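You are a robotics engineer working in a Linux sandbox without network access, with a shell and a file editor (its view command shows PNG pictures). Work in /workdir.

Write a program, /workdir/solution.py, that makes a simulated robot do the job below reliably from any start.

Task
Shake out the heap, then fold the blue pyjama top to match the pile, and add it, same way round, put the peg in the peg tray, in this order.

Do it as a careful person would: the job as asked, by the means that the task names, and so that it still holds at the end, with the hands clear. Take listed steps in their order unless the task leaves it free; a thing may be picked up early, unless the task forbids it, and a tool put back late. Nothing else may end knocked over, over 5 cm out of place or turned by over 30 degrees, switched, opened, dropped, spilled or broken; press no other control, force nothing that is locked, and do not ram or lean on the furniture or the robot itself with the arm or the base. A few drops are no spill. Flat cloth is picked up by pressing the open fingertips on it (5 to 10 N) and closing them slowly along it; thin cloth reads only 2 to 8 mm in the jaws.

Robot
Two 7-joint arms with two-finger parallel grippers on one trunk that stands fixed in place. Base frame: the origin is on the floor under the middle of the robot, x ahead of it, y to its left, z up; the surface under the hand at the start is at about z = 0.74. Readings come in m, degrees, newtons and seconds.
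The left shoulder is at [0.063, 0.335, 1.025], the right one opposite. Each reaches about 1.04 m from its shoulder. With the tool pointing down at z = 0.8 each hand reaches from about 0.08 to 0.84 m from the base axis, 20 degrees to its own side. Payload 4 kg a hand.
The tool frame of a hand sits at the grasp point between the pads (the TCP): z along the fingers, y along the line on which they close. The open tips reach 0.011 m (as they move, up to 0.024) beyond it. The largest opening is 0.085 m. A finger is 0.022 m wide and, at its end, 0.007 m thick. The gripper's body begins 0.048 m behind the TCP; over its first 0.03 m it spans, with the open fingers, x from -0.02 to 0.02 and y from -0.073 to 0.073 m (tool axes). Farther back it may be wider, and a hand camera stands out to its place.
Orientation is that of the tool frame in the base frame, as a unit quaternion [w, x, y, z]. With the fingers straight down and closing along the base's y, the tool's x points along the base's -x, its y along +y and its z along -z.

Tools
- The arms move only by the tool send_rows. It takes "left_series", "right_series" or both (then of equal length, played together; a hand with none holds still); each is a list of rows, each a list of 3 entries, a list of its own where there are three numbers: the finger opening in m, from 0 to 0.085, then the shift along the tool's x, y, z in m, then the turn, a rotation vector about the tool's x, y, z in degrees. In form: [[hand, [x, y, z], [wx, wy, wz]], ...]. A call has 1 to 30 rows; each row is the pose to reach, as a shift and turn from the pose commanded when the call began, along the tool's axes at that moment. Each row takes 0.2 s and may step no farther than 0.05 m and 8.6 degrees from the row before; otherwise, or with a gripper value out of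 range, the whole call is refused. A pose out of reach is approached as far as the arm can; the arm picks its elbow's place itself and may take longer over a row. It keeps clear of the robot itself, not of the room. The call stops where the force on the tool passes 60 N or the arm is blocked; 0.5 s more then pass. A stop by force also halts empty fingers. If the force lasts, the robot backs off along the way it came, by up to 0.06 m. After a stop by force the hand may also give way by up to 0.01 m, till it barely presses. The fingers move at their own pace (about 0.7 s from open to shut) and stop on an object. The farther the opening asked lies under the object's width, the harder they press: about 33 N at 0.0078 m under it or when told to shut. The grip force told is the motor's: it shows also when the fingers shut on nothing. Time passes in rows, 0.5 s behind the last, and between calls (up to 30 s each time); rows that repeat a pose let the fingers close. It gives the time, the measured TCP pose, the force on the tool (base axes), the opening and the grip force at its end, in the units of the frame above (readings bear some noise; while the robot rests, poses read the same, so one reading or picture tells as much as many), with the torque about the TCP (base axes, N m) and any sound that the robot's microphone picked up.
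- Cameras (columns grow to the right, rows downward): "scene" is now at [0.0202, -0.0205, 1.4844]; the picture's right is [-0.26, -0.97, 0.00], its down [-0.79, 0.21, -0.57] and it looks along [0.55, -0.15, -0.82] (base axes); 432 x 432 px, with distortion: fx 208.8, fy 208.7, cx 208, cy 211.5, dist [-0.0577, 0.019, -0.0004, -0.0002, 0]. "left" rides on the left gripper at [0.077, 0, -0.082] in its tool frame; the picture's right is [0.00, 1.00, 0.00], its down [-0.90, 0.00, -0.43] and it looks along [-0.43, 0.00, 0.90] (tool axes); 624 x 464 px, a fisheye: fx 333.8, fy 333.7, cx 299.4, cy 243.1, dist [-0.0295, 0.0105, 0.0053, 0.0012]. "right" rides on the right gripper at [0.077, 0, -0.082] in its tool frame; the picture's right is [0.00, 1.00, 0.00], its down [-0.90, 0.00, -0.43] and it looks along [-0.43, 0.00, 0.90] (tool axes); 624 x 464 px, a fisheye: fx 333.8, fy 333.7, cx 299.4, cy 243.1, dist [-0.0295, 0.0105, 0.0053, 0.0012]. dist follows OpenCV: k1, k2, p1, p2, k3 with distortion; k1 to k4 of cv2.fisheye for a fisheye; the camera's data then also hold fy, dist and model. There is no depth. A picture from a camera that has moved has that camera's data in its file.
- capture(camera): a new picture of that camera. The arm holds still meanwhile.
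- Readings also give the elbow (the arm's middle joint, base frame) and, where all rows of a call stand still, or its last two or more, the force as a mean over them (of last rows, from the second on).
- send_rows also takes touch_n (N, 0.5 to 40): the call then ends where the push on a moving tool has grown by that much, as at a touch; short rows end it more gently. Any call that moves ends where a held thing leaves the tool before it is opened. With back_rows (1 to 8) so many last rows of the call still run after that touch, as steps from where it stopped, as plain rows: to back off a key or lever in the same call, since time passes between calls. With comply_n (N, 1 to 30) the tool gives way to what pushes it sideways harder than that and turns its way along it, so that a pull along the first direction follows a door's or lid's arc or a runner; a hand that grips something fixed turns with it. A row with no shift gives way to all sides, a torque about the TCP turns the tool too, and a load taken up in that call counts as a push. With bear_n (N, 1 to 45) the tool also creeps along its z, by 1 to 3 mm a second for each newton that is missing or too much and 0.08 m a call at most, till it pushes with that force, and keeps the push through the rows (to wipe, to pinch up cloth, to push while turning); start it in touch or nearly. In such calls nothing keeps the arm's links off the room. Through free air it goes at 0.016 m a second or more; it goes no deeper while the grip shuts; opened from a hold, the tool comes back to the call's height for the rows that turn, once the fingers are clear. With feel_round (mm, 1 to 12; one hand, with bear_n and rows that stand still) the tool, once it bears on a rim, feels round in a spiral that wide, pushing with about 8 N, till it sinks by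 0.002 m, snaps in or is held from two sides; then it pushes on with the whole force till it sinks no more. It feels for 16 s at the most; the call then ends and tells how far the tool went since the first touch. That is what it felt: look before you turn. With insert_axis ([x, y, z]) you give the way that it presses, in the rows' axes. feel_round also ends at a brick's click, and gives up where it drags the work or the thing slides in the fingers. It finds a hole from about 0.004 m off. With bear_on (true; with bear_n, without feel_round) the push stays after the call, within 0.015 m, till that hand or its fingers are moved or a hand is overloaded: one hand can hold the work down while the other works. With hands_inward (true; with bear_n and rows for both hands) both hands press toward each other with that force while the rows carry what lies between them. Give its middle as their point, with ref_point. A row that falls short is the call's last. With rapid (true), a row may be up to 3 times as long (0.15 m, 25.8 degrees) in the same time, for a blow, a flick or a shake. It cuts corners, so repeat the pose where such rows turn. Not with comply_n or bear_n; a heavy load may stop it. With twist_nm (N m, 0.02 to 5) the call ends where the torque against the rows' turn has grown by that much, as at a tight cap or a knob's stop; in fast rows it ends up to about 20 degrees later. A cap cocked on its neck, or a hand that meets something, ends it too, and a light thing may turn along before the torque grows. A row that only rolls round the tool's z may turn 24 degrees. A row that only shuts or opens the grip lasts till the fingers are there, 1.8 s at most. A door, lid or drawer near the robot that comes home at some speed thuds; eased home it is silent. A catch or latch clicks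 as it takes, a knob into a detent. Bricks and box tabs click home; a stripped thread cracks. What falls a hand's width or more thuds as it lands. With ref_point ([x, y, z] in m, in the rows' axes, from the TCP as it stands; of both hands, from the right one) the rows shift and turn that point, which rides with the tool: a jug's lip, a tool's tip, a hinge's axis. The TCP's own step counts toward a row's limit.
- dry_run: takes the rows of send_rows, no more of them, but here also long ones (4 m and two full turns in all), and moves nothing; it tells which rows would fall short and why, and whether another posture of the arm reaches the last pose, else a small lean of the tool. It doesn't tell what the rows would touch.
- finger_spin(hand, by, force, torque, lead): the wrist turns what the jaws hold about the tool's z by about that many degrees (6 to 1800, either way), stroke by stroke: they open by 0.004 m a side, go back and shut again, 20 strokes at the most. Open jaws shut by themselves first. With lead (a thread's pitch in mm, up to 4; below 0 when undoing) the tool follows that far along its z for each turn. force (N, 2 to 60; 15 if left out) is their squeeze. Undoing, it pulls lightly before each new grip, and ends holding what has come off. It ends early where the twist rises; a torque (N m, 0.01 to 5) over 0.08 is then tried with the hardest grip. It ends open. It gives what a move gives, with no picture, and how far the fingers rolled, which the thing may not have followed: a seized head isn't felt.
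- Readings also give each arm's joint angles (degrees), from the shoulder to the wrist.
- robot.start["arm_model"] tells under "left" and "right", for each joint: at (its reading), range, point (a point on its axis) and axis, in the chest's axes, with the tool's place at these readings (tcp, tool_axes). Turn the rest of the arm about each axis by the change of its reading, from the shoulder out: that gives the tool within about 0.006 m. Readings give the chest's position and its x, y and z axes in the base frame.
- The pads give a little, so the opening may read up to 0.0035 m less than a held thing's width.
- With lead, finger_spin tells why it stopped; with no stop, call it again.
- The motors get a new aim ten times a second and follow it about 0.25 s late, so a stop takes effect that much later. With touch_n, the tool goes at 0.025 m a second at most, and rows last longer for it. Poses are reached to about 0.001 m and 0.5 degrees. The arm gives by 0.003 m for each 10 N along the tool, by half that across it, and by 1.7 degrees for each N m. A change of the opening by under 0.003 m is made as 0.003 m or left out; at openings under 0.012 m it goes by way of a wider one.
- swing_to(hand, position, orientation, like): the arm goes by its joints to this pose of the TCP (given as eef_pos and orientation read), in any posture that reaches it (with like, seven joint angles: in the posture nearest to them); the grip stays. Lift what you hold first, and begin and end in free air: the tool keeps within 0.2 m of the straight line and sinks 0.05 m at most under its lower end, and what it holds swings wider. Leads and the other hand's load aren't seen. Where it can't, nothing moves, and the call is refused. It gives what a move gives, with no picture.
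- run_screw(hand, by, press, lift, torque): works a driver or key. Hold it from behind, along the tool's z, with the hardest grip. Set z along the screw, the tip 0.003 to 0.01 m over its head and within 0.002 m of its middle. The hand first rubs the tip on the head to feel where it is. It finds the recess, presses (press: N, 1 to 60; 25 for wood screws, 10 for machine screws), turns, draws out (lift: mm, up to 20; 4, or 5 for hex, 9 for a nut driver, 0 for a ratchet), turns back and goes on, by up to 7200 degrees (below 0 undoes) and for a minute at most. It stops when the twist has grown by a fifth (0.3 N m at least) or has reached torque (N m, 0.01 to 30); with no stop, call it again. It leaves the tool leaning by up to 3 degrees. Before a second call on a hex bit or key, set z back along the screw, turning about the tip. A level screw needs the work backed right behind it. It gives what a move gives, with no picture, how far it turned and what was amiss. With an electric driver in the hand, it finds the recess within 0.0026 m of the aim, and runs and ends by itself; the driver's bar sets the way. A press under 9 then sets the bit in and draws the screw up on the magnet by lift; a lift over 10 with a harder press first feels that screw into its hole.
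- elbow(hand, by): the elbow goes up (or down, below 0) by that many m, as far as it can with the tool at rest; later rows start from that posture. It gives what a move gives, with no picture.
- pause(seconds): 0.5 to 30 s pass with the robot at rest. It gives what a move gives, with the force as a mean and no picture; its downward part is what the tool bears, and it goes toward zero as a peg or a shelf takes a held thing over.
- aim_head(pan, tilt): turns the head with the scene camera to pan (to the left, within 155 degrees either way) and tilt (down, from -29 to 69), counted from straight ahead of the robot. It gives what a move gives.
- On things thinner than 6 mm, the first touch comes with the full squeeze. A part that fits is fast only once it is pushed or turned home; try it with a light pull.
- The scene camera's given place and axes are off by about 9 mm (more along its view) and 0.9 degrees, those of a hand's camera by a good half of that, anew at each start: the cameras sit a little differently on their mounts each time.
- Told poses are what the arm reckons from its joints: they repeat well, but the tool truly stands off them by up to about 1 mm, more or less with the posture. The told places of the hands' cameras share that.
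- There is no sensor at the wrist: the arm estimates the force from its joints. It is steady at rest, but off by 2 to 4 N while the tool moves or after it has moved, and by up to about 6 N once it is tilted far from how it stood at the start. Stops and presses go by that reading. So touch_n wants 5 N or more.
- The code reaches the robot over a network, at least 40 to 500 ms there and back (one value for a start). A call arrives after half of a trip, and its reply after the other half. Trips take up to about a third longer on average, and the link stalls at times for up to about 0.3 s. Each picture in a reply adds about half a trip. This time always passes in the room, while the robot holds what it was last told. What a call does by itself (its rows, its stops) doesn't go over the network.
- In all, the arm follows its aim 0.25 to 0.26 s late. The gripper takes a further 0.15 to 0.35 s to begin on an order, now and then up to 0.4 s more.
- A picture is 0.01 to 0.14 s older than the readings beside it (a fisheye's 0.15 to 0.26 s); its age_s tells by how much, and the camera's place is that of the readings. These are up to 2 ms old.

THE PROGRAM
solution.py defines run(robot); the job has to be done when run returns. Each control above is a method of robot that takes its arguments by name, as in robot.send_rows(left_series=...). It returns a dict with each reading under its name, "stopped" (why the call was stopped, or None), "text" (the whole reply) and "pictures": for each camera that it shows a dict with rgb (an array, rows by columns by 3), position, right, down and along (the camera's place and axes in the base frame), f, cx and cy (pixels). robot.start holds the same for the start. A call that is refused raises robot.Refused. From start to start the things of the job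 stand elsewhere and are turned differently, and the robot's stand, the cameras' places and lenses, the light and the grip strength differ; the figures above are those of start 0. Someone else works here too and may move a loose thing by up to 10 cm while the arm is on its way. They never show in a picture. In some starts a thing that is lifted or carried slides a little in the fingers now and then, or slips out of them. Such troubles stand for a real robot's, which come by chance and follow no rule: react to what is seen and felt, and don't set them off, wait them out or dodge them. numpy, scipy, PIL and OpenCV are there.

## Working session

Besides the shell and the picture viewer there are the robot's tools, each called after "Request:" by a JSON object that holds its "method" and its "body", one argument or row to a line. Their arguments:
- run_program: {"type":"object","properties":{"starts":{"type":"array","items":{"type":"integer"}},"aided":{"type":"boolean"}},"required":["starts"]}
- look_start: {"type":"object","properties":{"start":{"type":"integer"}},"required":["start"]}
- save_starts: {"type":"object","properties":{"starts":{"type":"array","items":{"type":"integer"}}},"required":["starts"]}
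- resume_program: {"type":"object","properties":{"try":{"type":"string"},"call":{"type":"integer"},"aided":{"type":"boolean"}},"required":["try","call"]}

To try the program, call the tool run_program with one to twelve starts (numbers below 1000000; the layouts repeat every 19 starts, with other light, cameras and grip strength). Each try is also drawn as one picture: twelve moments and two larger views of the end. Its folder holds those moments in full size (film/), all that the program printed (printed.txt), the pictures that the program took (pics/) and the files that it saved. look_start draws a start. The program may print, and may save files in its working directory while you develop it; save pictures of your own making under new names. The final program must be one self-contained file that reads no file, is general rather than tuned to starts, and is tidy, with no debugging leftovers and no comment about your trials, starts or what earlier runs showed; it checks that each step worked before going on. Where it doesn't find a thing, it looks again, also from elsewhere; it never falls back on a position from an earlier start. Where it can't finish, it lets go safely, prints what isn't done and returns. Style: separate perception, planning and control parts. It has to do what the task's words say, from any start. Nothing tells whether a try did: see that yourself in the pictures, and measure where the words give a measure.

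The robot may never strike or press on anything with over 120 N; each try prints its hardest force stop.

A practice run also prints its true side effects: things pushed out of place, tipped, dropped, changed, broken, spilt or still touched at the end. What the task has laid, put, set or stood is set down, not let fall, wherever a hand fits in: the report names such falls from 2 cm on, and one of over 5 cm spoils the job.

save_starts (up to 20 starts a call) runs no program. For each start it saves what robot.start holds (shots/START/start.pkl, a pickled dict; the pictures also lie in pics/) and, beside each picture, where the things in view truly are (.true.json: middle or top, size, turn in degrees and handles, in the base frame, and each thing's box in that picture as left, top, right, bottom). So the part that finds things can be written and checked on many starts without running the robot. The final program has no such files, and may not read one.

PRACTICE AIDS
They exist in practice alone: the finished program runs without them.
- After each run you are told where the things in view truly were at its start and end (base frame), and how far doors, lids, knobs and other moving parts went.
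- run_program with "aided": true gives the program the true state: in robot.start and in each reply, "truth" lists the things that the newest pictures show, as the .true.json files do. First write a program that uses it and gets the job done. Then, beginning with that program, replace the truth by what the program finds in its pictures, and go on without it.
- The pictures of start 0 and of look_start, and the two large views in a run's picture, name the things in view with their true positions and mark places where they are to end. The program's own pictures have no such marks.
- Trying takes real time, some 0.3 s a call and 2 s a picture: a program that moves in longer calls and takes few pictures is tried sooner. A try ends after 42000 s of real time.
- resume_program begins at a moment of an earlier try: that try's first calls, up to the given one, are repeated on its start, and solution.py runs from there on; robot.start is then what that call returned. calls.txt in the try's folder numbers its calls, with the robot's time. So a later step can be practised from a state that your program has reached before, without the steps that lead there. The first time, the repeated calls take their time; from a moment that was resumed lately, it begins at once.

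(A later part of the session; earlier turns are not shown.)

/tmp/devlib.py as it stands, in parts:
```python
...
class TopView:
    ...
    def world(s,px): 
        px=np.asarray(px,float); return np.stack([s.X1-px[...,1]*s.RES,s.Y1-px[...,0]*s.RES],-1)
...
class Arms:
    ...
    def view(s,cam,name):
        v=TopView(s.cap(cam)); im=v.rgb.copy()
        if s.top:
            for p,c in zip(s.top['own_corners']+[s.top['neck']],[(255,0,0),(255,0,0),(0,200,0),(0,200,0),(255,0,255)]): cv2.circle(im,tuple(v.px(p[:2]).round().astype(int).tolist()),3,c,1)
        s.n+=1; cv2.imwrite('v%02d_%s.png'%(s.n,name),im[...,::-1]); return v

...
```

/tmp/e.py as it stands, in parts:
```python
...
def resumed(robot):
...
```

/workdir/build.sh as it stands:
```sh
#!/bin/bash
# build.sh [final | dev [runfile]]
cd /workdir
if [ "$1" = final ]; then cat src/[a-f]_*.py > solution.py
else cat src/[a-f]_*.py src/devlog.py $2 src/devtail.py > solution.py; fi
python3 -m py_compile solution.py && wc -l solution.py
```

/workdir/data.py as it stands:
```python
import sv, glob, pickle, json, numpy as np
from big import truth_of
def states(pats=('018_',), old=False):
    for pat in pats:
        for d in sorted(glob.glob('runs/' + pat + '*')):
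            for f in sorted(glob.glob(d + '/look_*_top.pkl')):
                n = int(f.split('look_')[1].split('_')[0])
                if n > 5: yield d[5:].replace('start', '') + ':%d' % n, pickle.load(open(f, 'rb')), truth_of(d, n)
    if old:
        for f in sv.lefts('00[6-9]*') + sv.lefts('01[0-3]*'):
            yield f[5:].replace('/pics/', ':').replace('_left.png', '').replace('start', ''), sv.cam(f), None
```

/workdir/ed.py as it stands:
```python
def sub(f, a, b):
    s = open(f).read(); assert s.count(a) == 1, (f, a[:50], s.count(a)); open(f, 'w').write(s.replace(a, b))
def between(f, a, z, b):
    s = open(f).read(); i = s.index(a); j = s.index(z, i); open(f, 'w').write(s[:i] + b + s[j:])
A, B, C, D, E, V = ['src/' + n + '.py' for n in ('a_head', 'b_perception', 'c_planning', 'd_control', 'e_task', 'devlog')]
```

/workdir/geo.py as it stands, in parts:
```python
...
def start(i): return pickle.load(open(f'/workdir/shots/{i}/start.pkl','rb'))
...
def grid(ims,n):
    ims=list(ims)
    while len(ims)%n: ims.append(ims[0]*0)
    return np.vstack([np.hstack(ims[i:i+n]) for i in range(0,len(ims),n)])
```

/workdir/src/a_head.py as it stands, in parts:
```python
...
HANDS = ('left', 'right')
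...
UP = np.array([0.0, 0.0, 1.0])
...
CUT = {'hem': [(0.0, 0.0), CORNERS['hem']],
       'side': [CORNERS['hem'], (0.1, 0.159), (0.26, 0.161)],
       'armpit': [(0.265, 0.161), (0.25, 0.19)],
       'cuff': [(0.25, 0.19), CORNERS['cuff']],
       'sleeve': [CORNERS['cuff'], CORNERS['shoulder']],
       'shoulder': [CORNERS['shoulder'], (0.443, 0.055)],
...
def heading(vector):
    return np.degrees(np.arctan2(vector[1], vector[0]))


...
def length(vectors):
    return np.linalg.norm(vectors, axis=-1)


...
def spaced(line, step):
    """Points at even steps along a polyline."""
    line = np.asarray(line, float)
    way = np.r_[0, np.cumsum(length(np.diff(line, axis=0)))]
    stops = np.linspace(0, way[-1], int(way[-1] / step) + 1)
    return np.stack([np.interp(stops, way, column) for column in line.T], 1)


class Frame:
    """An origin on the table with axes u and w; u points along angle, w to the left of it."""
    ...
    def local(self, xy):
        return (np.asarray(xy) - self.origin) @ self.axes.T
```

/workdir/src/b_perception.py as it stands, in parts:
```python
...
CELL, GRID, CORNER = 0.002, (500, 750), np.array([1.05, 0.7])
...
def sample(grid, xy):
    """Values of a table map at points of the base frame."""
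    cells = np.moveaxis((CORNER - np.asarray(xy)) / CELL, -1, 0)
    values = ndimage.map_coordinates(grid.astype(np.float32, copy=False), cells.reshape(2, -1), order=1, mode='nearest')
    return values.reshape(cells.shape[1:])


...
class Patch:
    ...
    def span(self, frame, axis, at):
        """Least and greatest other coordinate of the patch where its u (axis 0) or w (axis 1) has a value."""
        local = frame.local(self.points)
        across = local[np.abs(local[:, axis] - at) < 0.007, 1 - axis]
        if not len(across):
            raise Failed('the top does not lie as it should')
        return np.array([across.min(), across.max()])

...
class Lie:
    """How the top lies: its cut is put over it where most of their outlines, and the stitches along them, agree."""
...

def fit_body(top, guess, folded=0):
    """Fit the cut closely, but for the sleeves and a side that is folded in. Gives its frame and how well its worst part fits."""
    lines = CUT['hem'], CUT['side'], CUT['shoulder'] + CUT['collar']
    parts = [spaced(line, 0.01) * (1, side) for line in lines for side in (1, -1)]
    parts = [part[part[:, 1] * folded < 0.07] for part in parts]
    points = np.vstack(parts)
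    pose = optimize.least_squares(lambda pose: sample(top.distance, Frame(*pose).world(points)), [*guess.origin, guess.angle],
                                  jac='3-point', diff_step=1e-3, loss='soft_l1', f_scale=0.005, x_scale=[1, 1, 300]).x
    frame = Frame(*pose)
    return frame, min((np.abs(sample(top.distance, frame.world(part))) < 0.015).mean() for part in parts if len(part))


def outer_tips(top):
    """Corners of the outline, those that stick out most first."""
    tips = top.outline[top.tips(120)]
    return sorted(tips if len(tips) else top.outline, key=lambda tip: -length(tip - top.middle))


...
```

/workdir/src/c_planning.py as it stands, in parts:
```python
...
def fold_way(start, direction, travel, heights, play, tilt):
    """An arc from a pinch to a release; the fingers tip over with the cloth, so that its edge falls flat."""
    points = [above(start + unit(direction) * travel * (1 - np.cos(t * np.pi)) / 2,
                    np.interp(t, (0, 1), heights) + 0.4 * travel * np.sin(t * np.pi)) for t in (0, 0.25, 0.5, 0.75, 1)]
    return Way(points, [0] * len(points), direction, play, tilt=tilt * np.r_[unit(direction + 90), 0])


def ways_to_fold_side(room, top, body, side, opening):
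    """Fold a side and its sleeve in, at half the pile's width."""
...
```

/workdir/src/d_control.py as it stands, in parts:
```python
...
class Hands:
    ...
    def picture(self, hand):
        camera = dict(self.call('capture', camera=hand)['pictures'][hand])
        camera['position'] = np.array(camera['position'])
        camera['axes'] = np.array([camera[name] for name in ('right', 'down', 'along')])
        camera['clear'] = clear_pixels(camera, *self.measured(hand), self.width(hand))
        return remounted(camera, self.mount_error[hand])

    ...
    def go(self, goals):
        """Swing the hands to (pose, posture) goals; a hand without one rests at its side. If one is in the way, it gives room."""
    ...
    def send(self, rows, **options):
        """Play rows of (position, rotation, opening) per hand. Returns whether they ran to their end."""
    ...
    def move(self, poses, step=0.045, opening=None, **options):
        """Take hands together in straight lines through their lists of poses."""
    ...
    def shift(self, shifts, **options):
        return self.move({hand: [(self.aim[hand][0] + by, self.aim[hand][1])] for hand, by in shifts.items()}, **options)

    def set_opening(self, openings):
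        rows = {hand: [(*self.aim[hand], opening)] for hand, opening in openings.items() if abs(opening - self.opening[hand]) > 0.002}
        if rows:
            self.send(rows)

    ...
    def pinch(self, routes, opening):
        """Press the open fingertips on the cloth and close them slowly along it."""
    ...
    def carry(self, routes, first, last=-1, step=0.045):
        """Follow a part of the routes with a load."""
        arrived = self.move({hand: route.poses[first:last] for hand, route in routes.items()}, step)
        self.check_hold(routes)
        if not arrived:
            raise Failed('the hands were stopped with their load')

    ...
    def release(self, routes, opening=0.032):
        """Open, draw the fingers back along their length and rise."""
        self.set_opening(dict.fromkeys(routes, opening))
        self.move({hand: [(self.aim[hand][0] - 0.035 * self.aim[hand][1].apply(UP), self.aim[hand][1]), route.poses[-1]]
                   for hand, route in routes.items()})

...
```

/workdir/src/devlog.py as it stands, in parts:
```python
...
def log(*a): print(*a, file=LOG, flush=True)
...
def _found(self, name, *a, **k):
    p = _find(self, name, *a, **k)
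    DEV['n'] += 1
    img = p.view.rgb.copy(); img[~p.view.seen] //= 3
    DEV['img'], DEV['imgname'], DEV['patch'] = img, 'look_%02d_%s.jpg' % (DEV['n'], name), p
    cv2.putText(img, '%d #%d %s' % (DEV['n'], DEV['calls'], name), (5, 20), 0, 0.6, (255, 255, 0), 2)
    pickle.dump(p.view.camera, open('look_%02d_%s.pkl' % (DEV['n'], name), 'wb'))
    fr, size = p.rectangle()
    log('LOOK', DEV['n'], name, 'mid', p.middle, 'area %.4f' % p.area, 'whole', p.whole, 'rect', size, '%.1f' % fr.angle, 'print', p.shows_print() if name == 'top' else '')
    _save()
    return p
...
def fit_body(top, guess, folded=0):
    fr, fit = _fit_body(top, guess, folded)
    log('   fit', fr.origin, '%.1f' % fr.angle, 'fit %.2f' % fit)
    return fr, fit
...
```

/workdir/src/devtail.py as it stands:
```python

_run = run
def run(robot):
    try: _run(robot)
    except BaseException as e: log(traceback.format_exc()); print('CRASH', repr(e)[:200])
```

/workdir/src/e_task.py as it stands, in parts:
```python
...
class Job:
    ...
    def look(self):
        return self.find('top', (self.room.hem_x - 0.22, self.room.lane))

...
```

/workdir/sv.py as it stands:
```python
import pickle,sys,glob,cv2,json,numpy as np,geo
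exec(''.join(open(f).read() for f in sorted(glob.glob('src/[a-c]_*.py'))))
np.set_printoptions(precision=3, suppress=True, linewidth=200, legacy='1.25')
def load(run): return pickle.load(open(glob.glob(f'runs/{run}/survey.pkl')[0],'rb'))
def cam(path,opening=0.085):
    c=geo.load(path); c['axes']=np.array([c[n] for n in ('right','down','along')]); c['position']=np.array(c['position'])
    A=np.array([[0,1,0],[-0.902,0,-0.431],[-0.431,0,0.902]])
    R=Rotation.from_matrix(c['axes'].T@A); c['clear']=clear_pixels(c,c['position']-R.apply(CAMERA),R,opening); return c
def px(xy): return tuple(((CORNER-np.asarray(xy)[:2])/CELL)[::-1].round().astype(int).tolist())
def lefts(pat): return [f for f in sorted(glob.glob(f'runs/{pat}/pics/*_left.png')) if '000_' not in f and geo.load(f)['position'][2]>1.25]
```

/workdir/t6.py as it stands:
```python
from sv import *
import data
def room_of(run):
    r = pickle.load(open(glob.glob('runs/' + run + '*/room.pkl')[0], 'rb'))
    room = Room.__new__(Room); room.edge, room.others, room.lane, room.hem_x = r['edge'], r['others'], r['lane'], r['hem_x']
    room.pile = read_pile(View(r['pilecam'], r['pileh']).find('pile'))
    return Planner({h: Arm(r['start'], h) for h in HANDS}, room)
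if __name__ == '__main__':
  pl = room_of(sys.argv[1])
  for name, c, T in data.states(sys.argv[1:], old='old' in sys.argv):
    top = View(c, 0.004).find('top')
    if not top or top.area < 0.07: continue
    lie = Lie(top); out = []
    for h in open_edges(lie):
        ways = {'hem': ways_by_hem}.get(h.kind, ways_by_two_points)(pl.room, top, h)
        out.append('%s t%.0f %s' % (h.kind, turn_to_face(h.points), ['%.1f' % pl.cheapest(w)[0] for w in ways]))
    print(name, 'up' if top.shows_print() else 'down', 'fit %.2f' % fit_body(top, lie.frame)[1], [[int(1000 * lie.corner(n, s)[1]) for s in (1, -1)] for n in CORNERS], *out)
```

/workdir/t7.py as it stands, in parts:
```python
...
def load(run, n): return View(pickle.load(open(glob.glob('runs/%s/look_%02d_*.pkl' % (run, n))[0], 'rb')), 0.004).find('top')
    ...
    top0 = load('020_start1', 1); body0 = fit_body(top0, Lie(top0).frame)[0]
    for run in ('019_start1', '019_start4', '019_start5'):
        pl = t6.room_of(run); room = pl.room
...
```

```bash
cd /workdir && python3 looks.py 019_start4 019_start5; python3 t6.py 019_start4; python3 t6.py 019_start5
```

```text
20 (2000, 2120, 3)
019_4:7 up fit 0.00 [[205, 43], [42, 1], [3, 1]] shoulders t-42 ['0.0']
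019_4:8 down fit 0.00 [[31, 6], [70, 30], [42, 22]] hem t5 ['0.4'] side t105 ['0.2', '0.1'] shoulders t1 ['0.0']
019_4:13 down fit 0.00 [[5, 2], [151, 152], [124, 141]] hem t-59 ['1.6']
019_5:7 down fit 0.00 [[3, 199], [0, 88], [9, 54]] side t-77 ['0.4', '0.2'] shoulders t-144 ['0.0']
019_5:8 down fit 0.00 [[25, 64], [4, 8], [7, 5]] shoulders t99 ['0.2'] side t172 ['0.1']
019_5:9 down fit 0.26 [[48, 10], [61, 3], [24, 10]] shoulders t3 ['0.0'] side t111 ['0.5', '0.7']
019_5:10 down fit 0.00 [[6, 8], [56, 18], [64, 42]] hem t-106 ['7.7'] side t-1 ['0.0'] side t-23 ['1.5'] shoulders t-108 ['0.2']
019_5:11 down fit 0.00 [[3, 3], [71, 17], [74, 45]] hem t-102 ['9.6'] side t2 ['0.0'] shoulders t-104 ['0.2']
019_5:12 down fit 0.00 [[19, 3], [53, 32], [58, 29]] hem t-98 ['4.9'] side t-2 ['0.0'] side t-22 ['1.0'] shoulders t-104 ['0.2']
019_5:13 down fit 0.00 [[16, 1], [55, 34], [59, 32]] hem t-99 ['5.6'] side t-2 ['0.0'] side t-23 ['1.1'] shoulders t-104 ['0.2']
```

View /workdir/view/a.png

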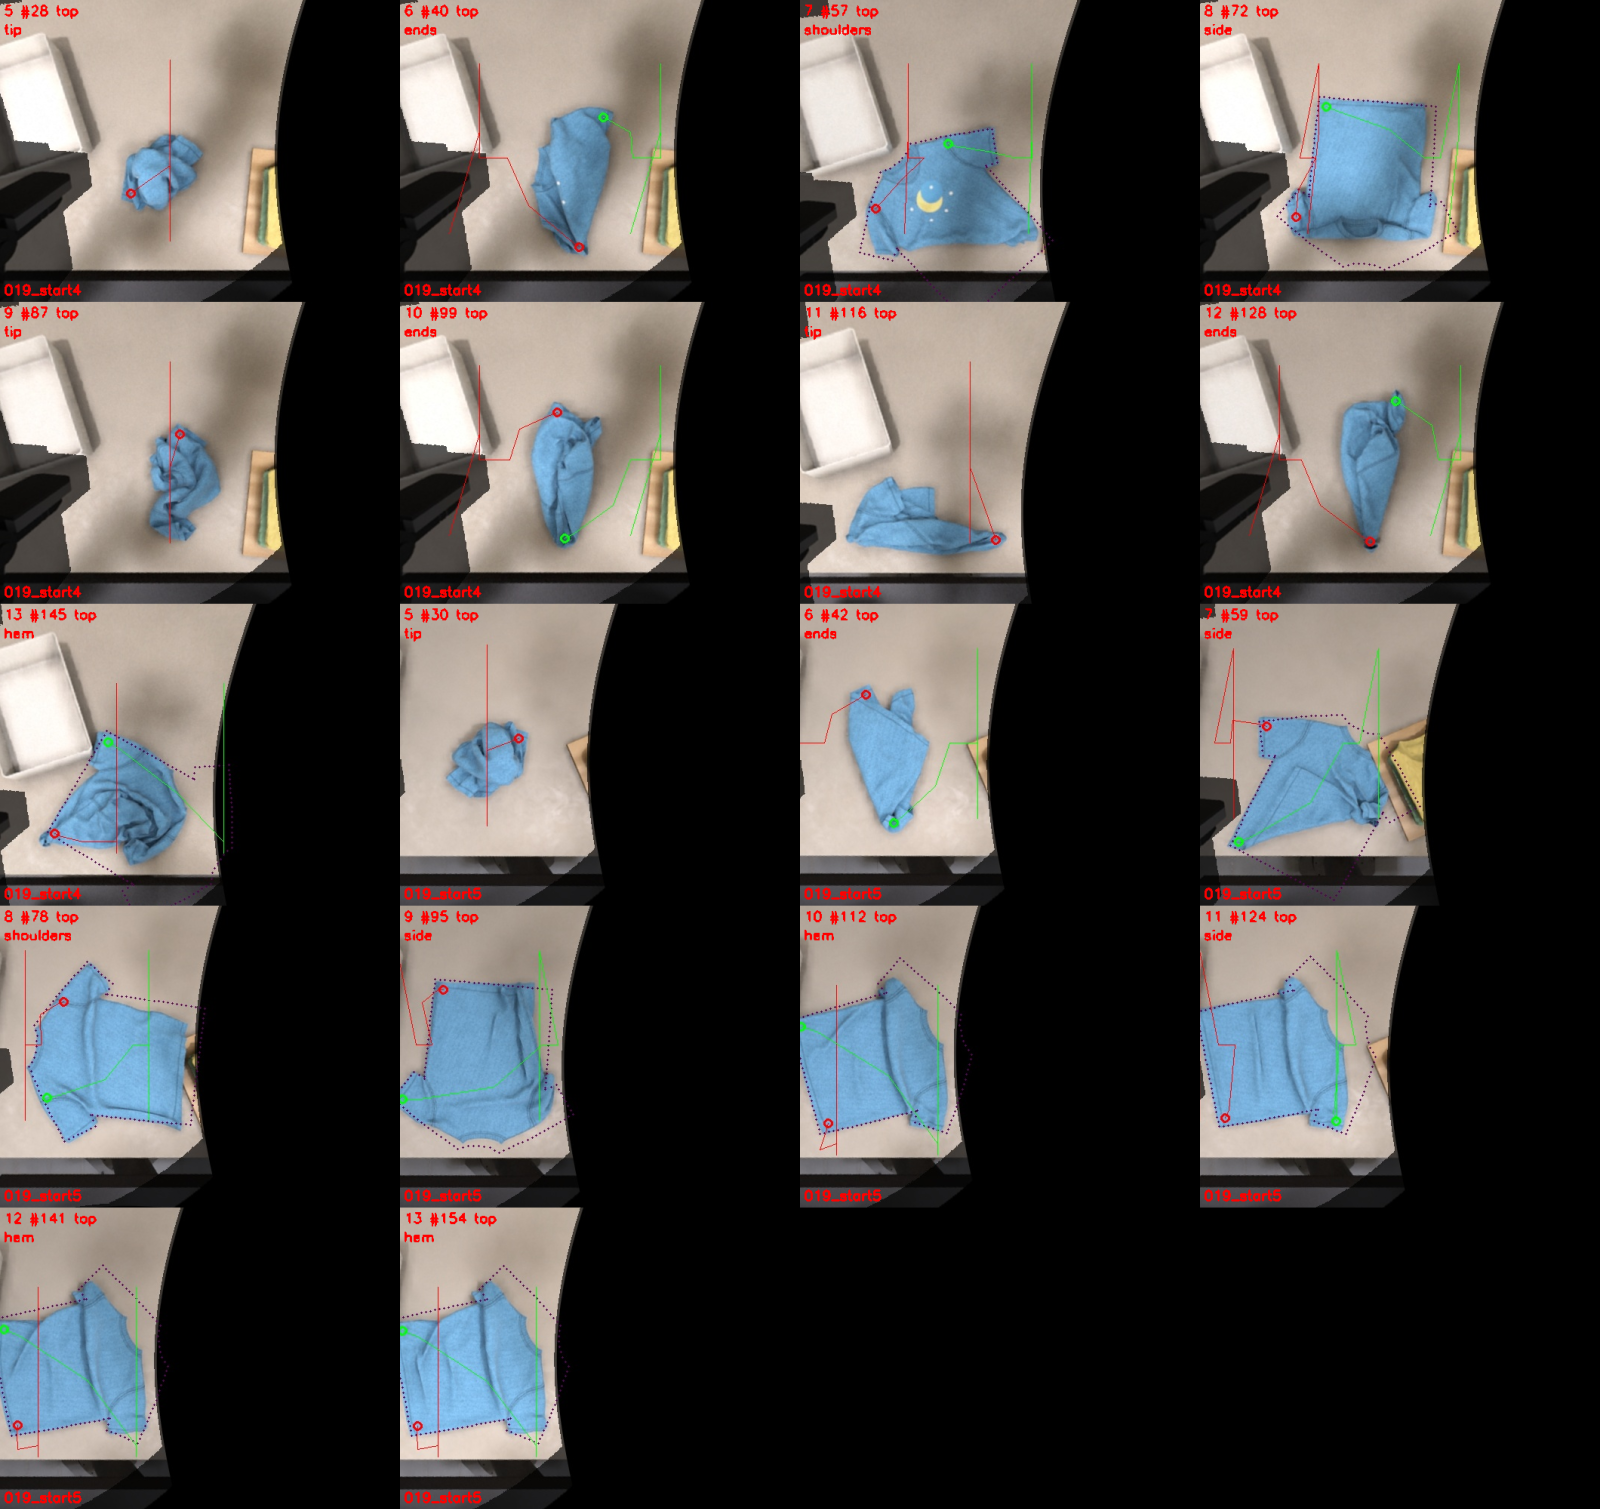

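```bash
cd /workdir && grep -n "def fold_way" src/c_planning.py && python3 t6.py 019_start1 && python3 - <<'E'
from sv import *
import t7
for run,n in (('019_start1',10),('019_start1',11),('019_start5',9),('019_start4',8)):
    top=t7.load(run,n); body,fit=fit_body(top,Lie(top).frame)
    print(run,n,'area %.4f'%top.area,'fit',fit,body.origin,body.angle)
    print('  widths',[ (top.span(body,0,u)*1000).round().astype(int).tolist() for u in (0.025,0.08,0.14,0.2)])
    print('  lengths',[ (top.span(body,1,w)*1000).round().astype(int).tolist() for w in (-0.11,-0.055,0,0.055,0.11)])
E
```

```text
313:def fold_way(start, direction, travel, heights, play, tilt):
019_1:7 down fit 0.00 [[83, 251], [4, 87], [6, 41]] shoulders t-141 ['0.1']
019_1:8 up fit 0.00 [[13, 5], [65, 57], [40, 48]] side t94 ['0.2', '0.2'] side t82 ['0.1', '0.2'] hem t-1 ['0.3'] shoulders t-180 ['0.1']
019_1:9 down fit 0.44 [[13, 28], [64, 3], [1, 4]] shoulders t96 ['0.2'] side t-156 ['0.1'] side t-179 ['0.1']
019_1:10 down fit 0.81 [[2, 10], [31, 10], [15, 3]] hem t0 ['0.3'] shoulders t-1 ['0.1'] side t106 ['0.3', '0.2'] side t81 ['0.1', '0.2']
019_1:11 down fit 0.81 [[9, 23], [59, 49], [0, 4]] hem t-1 ['0.3'] shoulders t1 ['0.1'] side t85 ['0.2', '0.2'] side t101 ['0.3', '0.5']
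019_1:12 down fit 0.00 [[75, 17], [162, 39], [66, 1]] side t101 ['0.3', '0.5'] shoulders t-0 ['0.0']
019_1:13 down fit 0.00 [[5, 135], [83, 206], [12, 119]]
019_start1 10 area 0.1394 fit 0.8125 [0.658 0.041] 177.534786400801
  widths [[-151, 157], [-155, 155], [-157, 154], [-158, 154]]
  lengths [[10, 409], [10, 430], [7, 420], [3, 430], [3, 398]]
019_start1 11 area 0.1342 fit 0.8125 [0.732 0.062] 177.84370093473498
  widths [[-151, 159], [-160, 159], [-162, 159], [-157, 157]]
  lengths [[8, 404], [8, 426], [8, 421], [6, 428], [10, 402]]
019_start5 9 area 0.1276 fit 0.25925925925925924 [0.712 0.218] 179.9940684624467
  widths [[-130, 130], [-138, 130], [-142, 136], [-150, 146]]
  lengths [[4, 400], [6, 426], [8, 416], [10, 428], [8, 400]]
019_start4 8 area 0.1167 fit 0.0 [ 0.655 -0.017] 175.77648683501738
  widths [[-143, 140], [-144, 146], [-145, 144], [-151, 141]]
  lengths [[15, 384], [15, 380], [12, 374], [12, 374], [10, 374]]
```

```bash
cd /workdir && cat > src/exp2.py <<'E'

_full = run
def run(robot):
    if robot.start['time_s'] < 1: return _full(robot)
    job = resumed(robot); hands = job.hands
    top = job.look(); body = fit_body(top, Lie(top).frame)[0]
    for side, opening in ((1, 0.03), (-1, 0.02)):
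        routes = job.planner.routes(ways_to_fold_side(job.room, top, body, side, opening))
        hands.pinch(routes, opening)
        hands.carry(routes, 2, step=0.025)
        for h in HANDS: hands.picture(h)
        hands.release(routes, 0.022)
        top = job.look()
        if side == 1: body = fit_body(top, body, side)[0]
E
cat src/exproom.py src/exp2.py > /tmp/e.py; ./build.sh dev /tmp/e.py
```

```text
1311 solution.py
```

Request:
{"method": "resume_program", "body": {
  "try": "019_start1",
  "call": 100,
  "aided": true
}}

```text
start 1: the program ran to its end; ended at 451 s after 34 calls; force stops 0; side effects: none; picture: runs/021_start1/film.png
truly, at the start (base frame, m): blue pyjama top middle [0.453, 0.069, 0.772], its own corners (two of the hem, then the upper outer ends) [[0.374, 0.065, 0.741], [0.446, 0.073, 0.741], [0.502, -0.029, 0.741], [0.398, 0.146, 0.741]], the middle of its top edge [0.537, 0.046, 0.745], 20% lying open; peg middle [0.357, -0.557, 0.748], turned -153.0 degrees; peg tray top [0.716, -0.579, 0.744], turned -104.0 degrees; folded yellow pyjama top middle [0.362, -0.292, 0.779], turned -92.0 degrees; folded green pyjama top middle [0.36, -0.291, 0.758], turned -95.0 degrees; peg tray middle [0.716, -0.579, 0.755], turned -104.0 degrees; linen board middle [0.359, -0.289, 0.744], turned -93.0 degrees
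truly, at the end (base frame, m): blue pyjama top middle [0.426, 0.058, 0.749], its own corners (two of the hem, then the upper outer ends) [[0.645, 0.083, 0.756], [0.633, -0.01, 0.772], [0.328, 0.057, 0.754], [0.312, 0.064, 0.778]], the middle of its top edge [0.236, 0.095, 0.743], 51% lying open; peg middle [0.357, -0.557, 0.748], turned -153.0 degrees; peg tray top [0.716, -0.579, 0.744], turned -104.0 degrees; folded yellow pyjama top middle [0.362, -0.292, 0.779], turned -92.0 degrees; folded green pyjama top middle [0.36, -0.291, 0.758], turned -95.0 degrees; linen board middle [0.359, -0.289, 0.744], turned -93.0 degrees
```

```bash
cd /workdir && python3 big2.py 021_start1:1 021_start1:2 021_start1:3; ls runs/021_start1/pics; grep -vE "swing|cap" runs/021_start1/log.txt | cut -c1-260; python3 - <<'E'
import cv2,glob,numpy as np
fs=sorted(glob.glob('runs/021_start1/pics/*.png'))
print(fs)
E
```

```text
129_left.json
129_left.png
130_left.json
130_left.png
138_left.json
138_left.png
139_right.json
139_right.png
146_left.json
146_left.png
160_left.json
160_left.png
161_right.json
161_right.png
167_left.json
167_left.png
LOOK 1 top mid [0.435 0.071] area 0.1372 whole True rect [0.453 0.424] 87.5 print False
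   fit [0.651 0.052] 176.2 fit 0.31
   plan ['left', 'right'] cost 0.25
   plan ['left', 'right'] cost 0.14
   route left [[0.318, -0.126, 0.744], [0.319, -0.099, 0.802], [0.324, -0.033, 0.83], [0.328, 0.032, 0.814], [0.33, 0.059, 0.768]] tilts [0, 0, 9, 20, 30, 36, 39]
   route right [[0.62, -0.084, 0.744], [0.621, -0.074, 0.768], [0.622, -0.048, 0.782], [0.624, -0.023, 0.779], [0.625, -0.013, 0.764]] tilts [0, 0, 9, 17, 24, 32, 33]
#2 rows1 3s t=347.6 | L p[0.512,0.14,1.23] f[-0.6,0.0,-0.6] w0.0300 q[11,10,-12,66,-1,82,69] | R p[0.437,-0.46,1.146] f[-0.1,-0.2,1.5] w0.0297 q[-42,9,-15,80,-12,88,119]
#5 rows6 5s t=365.5 | L p[0.318,-0.126,0.768] f[0.2,1.1,0.0] w0.0300 q[61,48,1,89,-1,43,-56] | R p[0.62,-0.084,0.768] f[-0.8,0.2,1.0] w0.0297 q[14,59,-21,67,21,58,-40]
#6 rows4 bear_n 43s t=369.9 | L p[0.318,-0.127,0.766] f[0.8,0.7,6.5] w0.0023 q[61,48,1,90,-1,42,-56] | R p[0.621,-0.084,0.766] f[-0.1,0.0,6.4] w0.0036 q[14,59,-21,67,21,57,-40]
#7 rows12 28s t=373.1 | L p[0.332,0.074,0.786] f[-1.5,1.0,0.4] w0.0020 q[-19,52,-47,132,-13,4,1] | R p[0.618,-0.002,0.782] f[-0.6,0.2,0.9] w0.0036 q[44,66,-1,53,35,72,-71]
#10 rows1 11s t=374.6 | L p[0.332,0.074,0.786] f[-1.3,0.9,0.6] w0.0221 q[-19,52,-47,132,-13,4,1] | R p[0.618,-0.002,0.782] f[-0.4,-0.1,1.1] w0.0224 q[44,66,-1,52,34,72,-71]
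#11 rows5 11s t=376.2 | L p[0.329,0.075,0.954] f[-1.9,1.9,-0.3] w0.0221 q[-40,28,-70,127,-22,29,-2] | R p[0.616,-0.004,0.952] f[-0.5,-0.5,0.8] w0.0224 q[45,51,-2,53,35,80,-67]
#14 rows1 1s t=392.3 | L p[0.512,0.14,1.231] f[-0.9,0.8,-1.6] w0.0848 q[8,10,-15,67,0,81,69] | R p[0.436,-0.46,1.146] f[-0.3,-0.9,1.5] w0.0224 q[-44,9,-16,81,-12,87,119]
LOOK 2 top mid [0.438 0.102] area 0.1103 whole True rect [0.428 0.343] 177.7 print False
   fit [0.651 0.038] 174.5 fit 0.62
   plan ['left', 'right'] cost 0.90
   plan ['left', 'right'] cost 0.41
   route left [[0.339, 0.293, 0.744], [0.335, 0.258, 0.819], [0.327, 0.173, 0.854], [0.319, 0.087, 0.833], [0.316, 0.052, 0.771]] tilts [0, 0, 9, 19, 29, 39, 39]
   route right [[0.643, 0.18, 0.748], [0.642, 0.168, 0.774], [0.639, 0.137, 0.787], [0.636, 0.107, 0.78], [0.635, 0.095, 0.76]] tilts [30, 23, 20, 22, 29, 39, 39]
#16 rows1 2s t=395.0 | L p[0.512,0.14,1.231] f[-0.6,0.8,-1.6] w0.0201 q[8,10,-15,67,0,81,69] | R p[0.436,-0.46,1.146] f[-0.4,-0.9,1.6] w0.0224 q[-44,9,-16,81,-12,87,119]
#19 rows6 5s t=410.3 | L p[0.339,0.293,0.768] f[0.9,0.1,0.6] w0.0205 q[7,31,0,137,0,12,28] | R p[0.634,0.182,0.771] f[0.8,0.4,0.7] w0.0195 q[52,70,9,41,13,56,-62]
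#20 rows4 bear_n 61s t=417.3 | L p[0.339,0.293,0.766] f[0.8,0.3,6.9] w0.0013 q[7,31,0,137,1,11,28] | R p[0.639,0.182,0.768] f[-0.5,-0.7,6.9] w0.0020 q[52,71,10,40,13,55,-62]
#21 rows1 7s t=418.1 | L p[0.338,0.293,0.788] f[1.2,0.6,-0.7] w0.0013 q[7,27,0,136,1,16,28] | R p[0.639,0.182,0.768] f[-0.6,-0.5,7.1] w0.0020 q[52,71,10,40,13,55,-62]
#22 rows1 8s t=419.3 | L p[0.338,0.293,0.788] f[1.0,0.6,-1.5] w0.0284 q[7,27,0,136,1,16,28] | R p[0.639,0.182,0.768] f[-0.8,-0.5,7.4] w0.0020 q[52,71,10,40,13,55,-62]
#23 rows1 6s t=420.1 | L p[0.338,0.293,0.767] f[-0.3,-0.5,0.4] w0.0284 q[7,31,0,137,1,12,27] | R p[0.639,0.182,0.768] f[-0.7,-0.6,7.0] w0.0020 q[52,71,10,40,13,55,-62]
#24 rows4 bear_n 57s t=427.1 | L p[0.34,0.293,0.767] f[0.8,1.0,6.7] w0.0059 q[7,31,0,137,1,11,27] | R p[0.639,0.182,0.768] f[-0.6,-0.5,7.1] w0.0020 q[52,71,10,40,13,55,-62]
#25 rows16 36s t=431.0 | L p[0.314,0.037,0.787] f[-0.2,-0.2,0.5] w0.0036 q[73,55,15,86,10,74,-30] | R p[0.633,0.079,0.776] f[1.0,-1.2,0.9] w0.0017 q[4,66,-35,73,-10,29,-12]
#28 rows1 12s t=432.8 | L p[0.314,0.037,0.787] f[0.1,-0.2,-0.4] w0.0215 q[73,56,15,86,10,74,-30] | R p[0.634,0.079,0.776] f[1.0,-1.1,1.0] w0.0215 q[4,66,-35,73,-10,29,-12]
#29 rows5 7s t=435.1 | L p[0.314,0.037,0.956] f[0.4,-1.0,-1.2] w0.0215 q[73,40,15,79,13,94,-25] | R p[0.634,0.079,0.945] f[0.2,-0.7,1.5] w0.0215 q[5,51,-34,67,-12,46,-22]
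#32 rows1 1s t=450.9 | L p[0.513,0.14,1.231] f[-1.3,-0.7,0.4] w0.0851 q[12,10,-11,66,-1,82,69] | R p[0.437,-0.46,1.146] f[-0.1,-0.8,1.0] w0.0215 q[-46,9,-19,80,-11,87,118]
LOOK 3 top mid [0.442 0.06 ] area 0.0749 whole True rect [0.431 0.192] 175.6 print False
['runs/021_start1/pics/129_left.png', 'runs/021_start1/pics/130_left.png', 'runs/021_start1/pics/138_left.png', 'runs/021_start1/pics/139_right.png', 'runs/021_start1/pics/146_left.png', 'runs/021_start1/pics/160_left.png', 'runs/021_start1/pics/161_right.png', 'runs/021_start1/pics/167_left.png']
```

View /workdir/view/a.png

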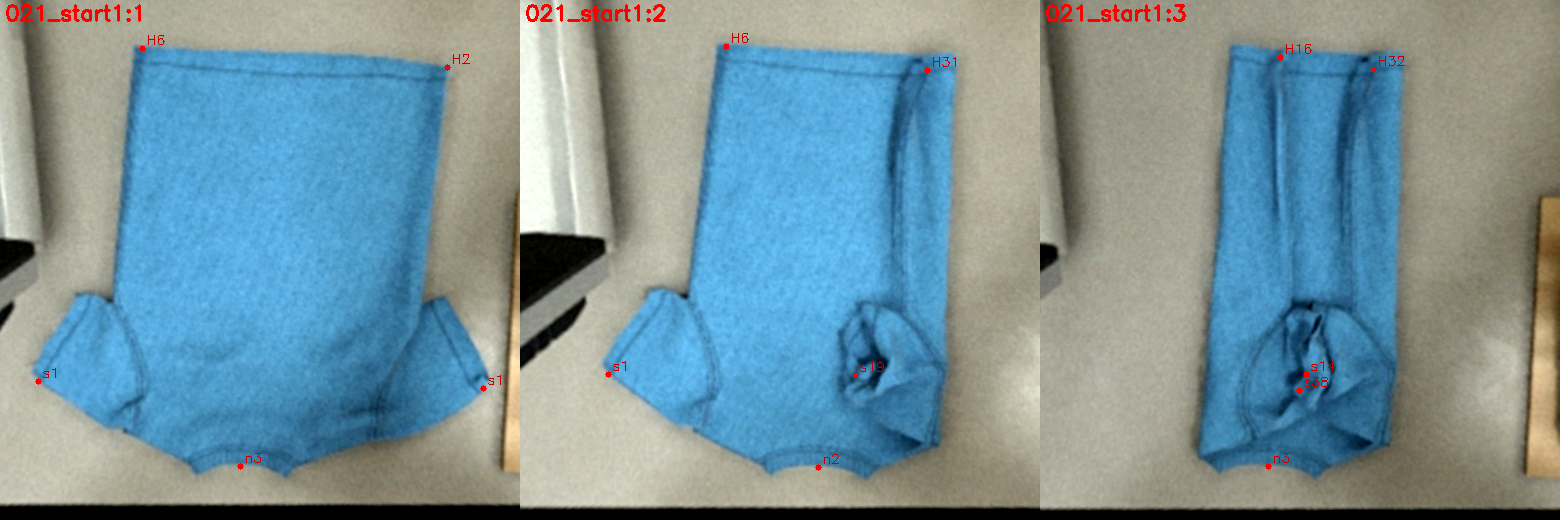

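```bash
cd /workdir && python3 - <<'E'
import cv2,glob,numpy as np
d='runs/021_start1/pics/'
ims=[cv2.imread(d+n) for n in ('138_left.png','139_right.png','160_left.png','161_right.png')]
cv2.imwrite('view/a.png',np.vstack([np.hstack(ims[:2]),np.hstack(ims[2:])]))
E
python3 big2.py 021_start1:3 >/dev/null; cp view/a.png view/b.png; python3 - <<'E'
import cv2,glob,numpy as np
d='/workdir/runs/021_start1/pics/'
ims=[cv2.imread(d+n) for n in ('138_left.png','139_right.png','160_left.png','161_right.png')]
cv2.imwrite('/workdir/view/a.png',np.vstack([np.hstack(ims[:2]),np.hstack(ims[2:])]))
E
```

```text
(no output)
```

View /workdir/view/a.png

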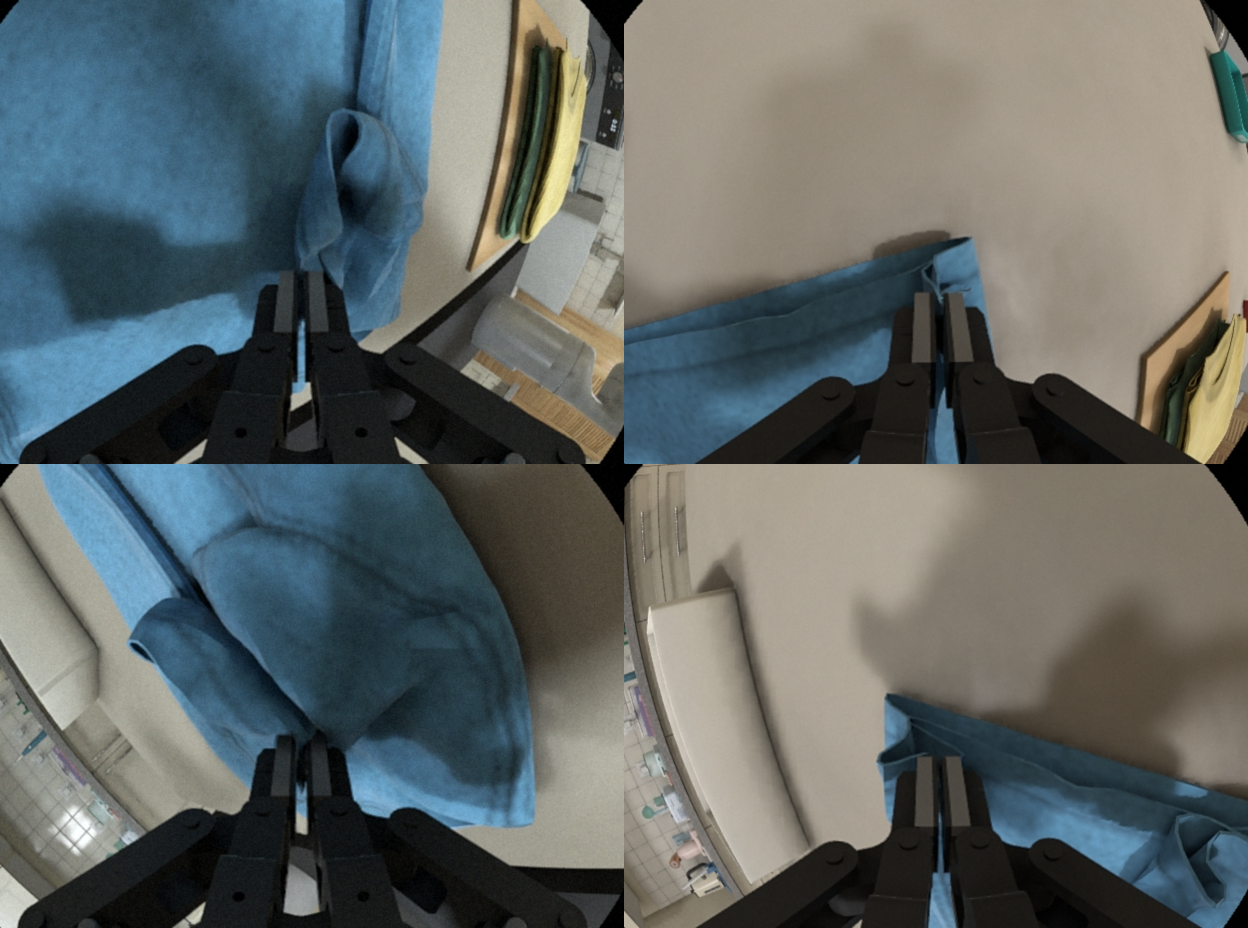

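```bash
cd /workdir && python3 - <<'E'
from ed import *
between(B, "def fit_body(", "def outer_tips", '''def fit_body(top, guess, folded=0):
    """Fit the cut closely, but for the sleeves and a side that is folded in. Gives its frame and how well its worst part fits."""
    def gaps(pose, points):
        shear, stretch = pose[3:]
        return sample(top.distance, Frame(*pose[:3]).world(points @ [[1 + stretch, 0], [shear, 1]]))

    lines = CUT['hem'], CUT['side'], CUT['shoulder'] + CUT['collar']
    parts = [spaced(line, step) * (1, side) for line, step in zip(lines, (0.01, 0.012, 0.004)) for side in (1, -1)]
    parts = [part[part[:, 1] * folded < 0.07] for part in parts]
    start, units, points = np.r_[guess.origin, guess.angle, 0, 0], np.array([0.01, 0.01, 3, 0.03, 0.02]), np.vstack(parts)
    pose = start + units * optimize.least_squares(lambda change: np.r_[gaps(start + units * change, points), 0.005 * change[3:]],
                                                  np.zeros(5), loss='soft_l1', f_scale=0.005).x
    return Frame(*pose[:3]), min((np.abs(gaps(pose, part)) < 0.015).mean() for part in parts if len(part)) * (pose[4] > -0.07)


''')
sub(B, "values = ndimage.map_coordinates(grid.astype(np.float32, copy=False), cells.reshape(2, -1), order=1, mode='nearest')",
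       "values = ndimage.map_coordinates(grid, cells.reshape(2, -1), float, order=1, mode='nearest')")
E
cat > t8.py <<'E'
from sv import *
import t7
ims=[]
for a in sys.argv[1:]:
    run,n,*f=a.split(':'); top=t7.load(run,int(n)); folded=int(f[0]) if f else 0
    body,fit=fit_body(top,body if folded else Lie(top).frame,folded)
    print(a,'area %.4f'%top.area,'fit %.2f'%fit,body.origin,'%.1f'%body.angle, 'len %.3f'%np.ptp(body.local(top.outline)[:,0]),'widths',[ (top.span(body,0,u)*1000).round().astype(int).tolist() for u in (0.025,0.08,0.14,0.2)])
    im=cv2.resize(top.view.rgb[...,::-1],None,fx=2,fy=2); P=lambda p: tuple((2*(CORNER-p)/CELL+0.5)[::-1].round().astype(int).tolist())
    for w in (0,0.0925,-0.0925): cv2.line(im,P(body.world((0,w))),P(body.world((0.443,w))),(0,0,255),1)
    x,y=P(body.world((0.22,0))); ims.append(np.pad(im,((300,300),(300,300),(0,0)))[y+40:y+560,x+40:x+560])
while len(ims)%3: ims.append(ims[0]*0)
cv2.imwrite('view/a.png',np.vstack([np.hstack(ims[i:i+3]) for i in range(0,len(ims),3)]))
E
python3 t8.py 021_start1:1 021_start1:2:1 019_start1:10 019_start1:11 019_start1:12:1 019_start5:9
```

```text
021_start1:1 area 0.1372 fit 1.00 [0.645 0.05 ] 173.8 len 0.431 widths [[-156, 156], [-155, 156], [-154, 156], [-153, 156]]
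021_start1:2:1 area 0.1103 fit 1.00 [0.649 0.035] 172.5 len 0.437 widths [[-158, 81], [-158, 85], [-158, 92], [-157, 97]]
019_start1:10 area 0.1394 fit 1.00 [0.651 0.042] 177.5 len 0.430 widths [[-152, 155], [-155, 153], [-158, 152], [-158, 155]]
019_start1:11 area 0.1342 fit 0.94 [0.725 0.063] 178.4 len 0.425 widths [[-155, 159], [-159, 159], [-162, 157], [-158, 157]]
019_start1:12:1 area 0.1057 fit 0.94 [0.731 0.055] 178.3 len 0.439 widths [[-150, 82], [-159, 86], [-163, 87], [-161, 89]]
019_start5:9 area 0.1276 fit 0.27 [0.704 0.216] 178.9 len 0.421 widths [[-134, 130], [-139, 129], [-142, 138], [-149, 150]]
```

View /workdir/view/a.png

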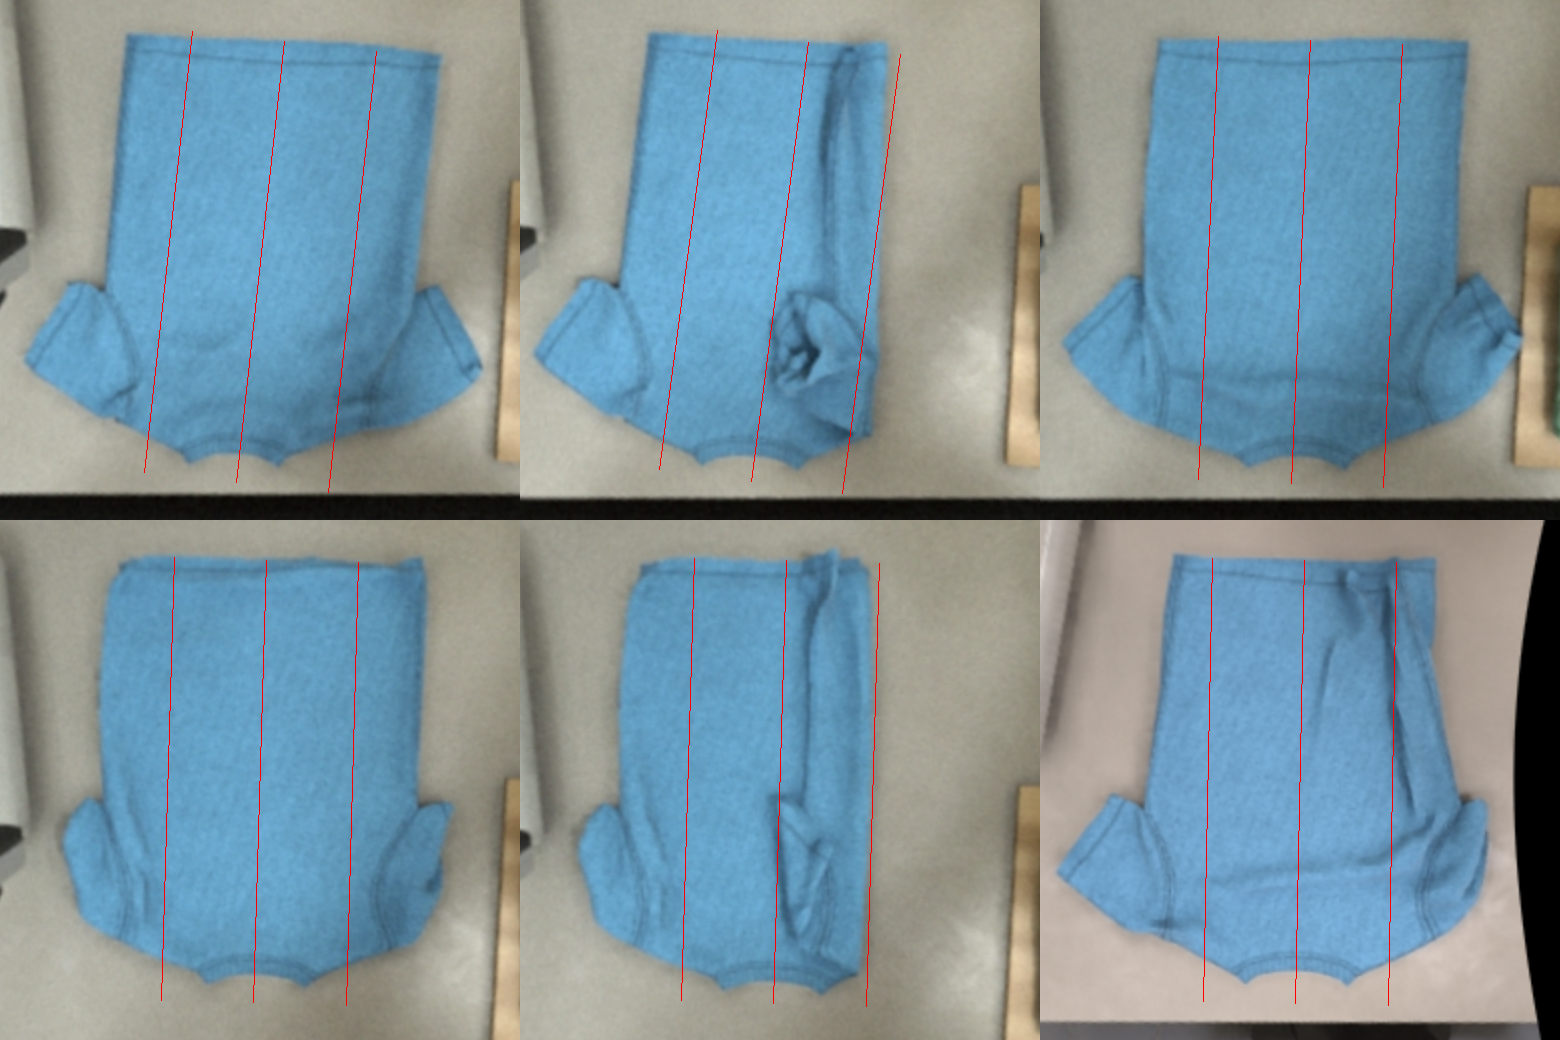

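```bash
cd /workdir && cat > src/exp2.py <<'E'

def side_ways(room, top, body, side, specs):
    uw = body.local(top.points) * (1, side)
    outermost = uw[np.argmax(np.where(uw[:, 0] > 0.26, uw @ (0.3, 1), -1))]
    sleeve = uw[length(uw - outermost) < 0.04, 0].mean().clip(0.29, 0.35)
    ways = []
    for u, (inset, used, release, along, tilt) in zip((0.022, sleeve), specs):
        w = (side * top.span(body, 0, u)).max() - inset
        way = fold_way(body.world((u, side * w)), body.angle - 90 * side, 2 * w - used - room.pile.size[1], (0.004, release), 30, tilt)
        ways.append(way._replace(closing=way.closing + along))
    return [dict(zip(HANDS, order)) for order in (ways, ways[::-1])]

def pinch2(hands, routes, openings):
    hands.set_opening(openings)
    hands.go({hand: (route.poses[0], route.posture) for hand, route in routes.items()})
    hands.move({hand: [routes[hand].poses[1]] for hand in routes}, step=0.03)
    hands.send({hand: [(*hands.aim[hand], openings[hand] * share) for share in (1, 1, 0.5, 0)] for hand in routes}, bear_n=7)

def side_fold(job, top, body, side, specs, openings, slide=(0, 0), release=0.022):
    hands = job.hands
    routes = job.planner.routes(side_ways(job.room, top, body, side, specs))
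    order = sorted(HANDS, key=lambda h: -routes[h].poses[1][0][0])
    for h in order: log(h, 'tilts', [int(np.degrees(np.arccos(-q.apply(UP)[2].clip(-1, 1)))) for p, q in routes[h].poses], 'closing', heading(routes[h].poses[1][1].apply([0, 1, 0])))
    pinch2(hands, routes, dict(zip(order, openings)))
    hands.move({hand: route.poses[2:-1] for hand, route in routes.items()}, 0.025)
    for h in HANDS: hands.picture(h)
    if any(slide):
        hands.set_opening(dict.fromkeys(HANDS, release))
        hands.shift({h: np.r_[-s * side * body.axes[1], 0] for h, s in zip(order, slide)}, step=0.015)
    hands.release(routes, release)
    return job.look()
E
cat > src/exp3.py <<'E'

def run(robot):
    job = resumed(robot)
    top = job.look(); body = fit_body(top, Lie(top).frame)[0]
    top = side_fold(job, top, body, 1, [(0.011, 0.02, 0.02, 0, 40), (0.028, 0.015, 0.02, 90, 50)], (0.022, 0.028))
    body = fit_body(top, body, 1)[0]
    top = side_fold(job, top, body, -1, [(0.012, 0.02, 0.016, 90, 50), (0.028, 0.015, 0.028, 90, 50)], (0.026, 0.028), slide=(0.01, 0.025))
E
cat src/exproom.py src/exp2.py src/exp3.py > /tmp/e.py; ./build.sh dev /tmp/e.py
```

```text
1338 solution.py
```

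Request:
{"method": "resume_program", "body": {
  "try": "019_start1",
  "call": 100,
  "aided": true
}}

```text
start 1: the program ran to its end; ended at 429 s after 30 calls; force stops 0; side effects: none; picture: runs/022_start1/film.png
truly, at the start (base frame, m): blue pyjama top middle [0.453, 0.069, 0.772], its own corners (two of the hem, then the upper outer ends) [[0.374, 0.065, 0.741], [0.446, 0.073, 0.741], [0.502, -0.029, 0.741], [0.398, 0.146, 0.741]], the middle of its top edge [0.537, 0.046, 0.745], 20% lying open; peg middle [0.357, -0.557, 0.748], turned -153.0 degrees; peg tray top [0.716, -0.579, 0.744], turned -104.0 degrees; folded yellow pyjama top middle [0.362, -0.292, 0.779], turned -92.0 degrees; folded green pyjama top middle [0.36, -0.291, 0.758], turned -95.0 degrees; peg tray middle [0.716, -0.579, 0.755], turned -104.0 degrees; linen board middle [0.359, -0.289, 0.744], turned -93.0 degrees
truly, at the end (base frame, m): blue pyjama top middle [0.429, 0.059, 0.75], its own corners (two of the hem, then the upper outer ends) [[0.637, 0.016, 0.747], [0.647, -0.025, 0.754], [0.328, 0.065, 0.752], [0.307, 0.087, 0.796]], the middle of its top edge [0.237, 0.101, 0.742], 46% lying open; peg middle [0.357, -0.557, 0.748], turned -153.0 degrees; peg tray top [0.716, -0.579, 0.744], turned -104.0 degrees; folded yellow pyjama top middle [0.362, -0.292, 0.779], turned -92.0 degrees; folded green pyjama top middle [0.36, -0.291, 0.758], turned -95.0 degrees; linen board middle [0.359, -0.289, 0.744], turned -93.0 degrees
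```

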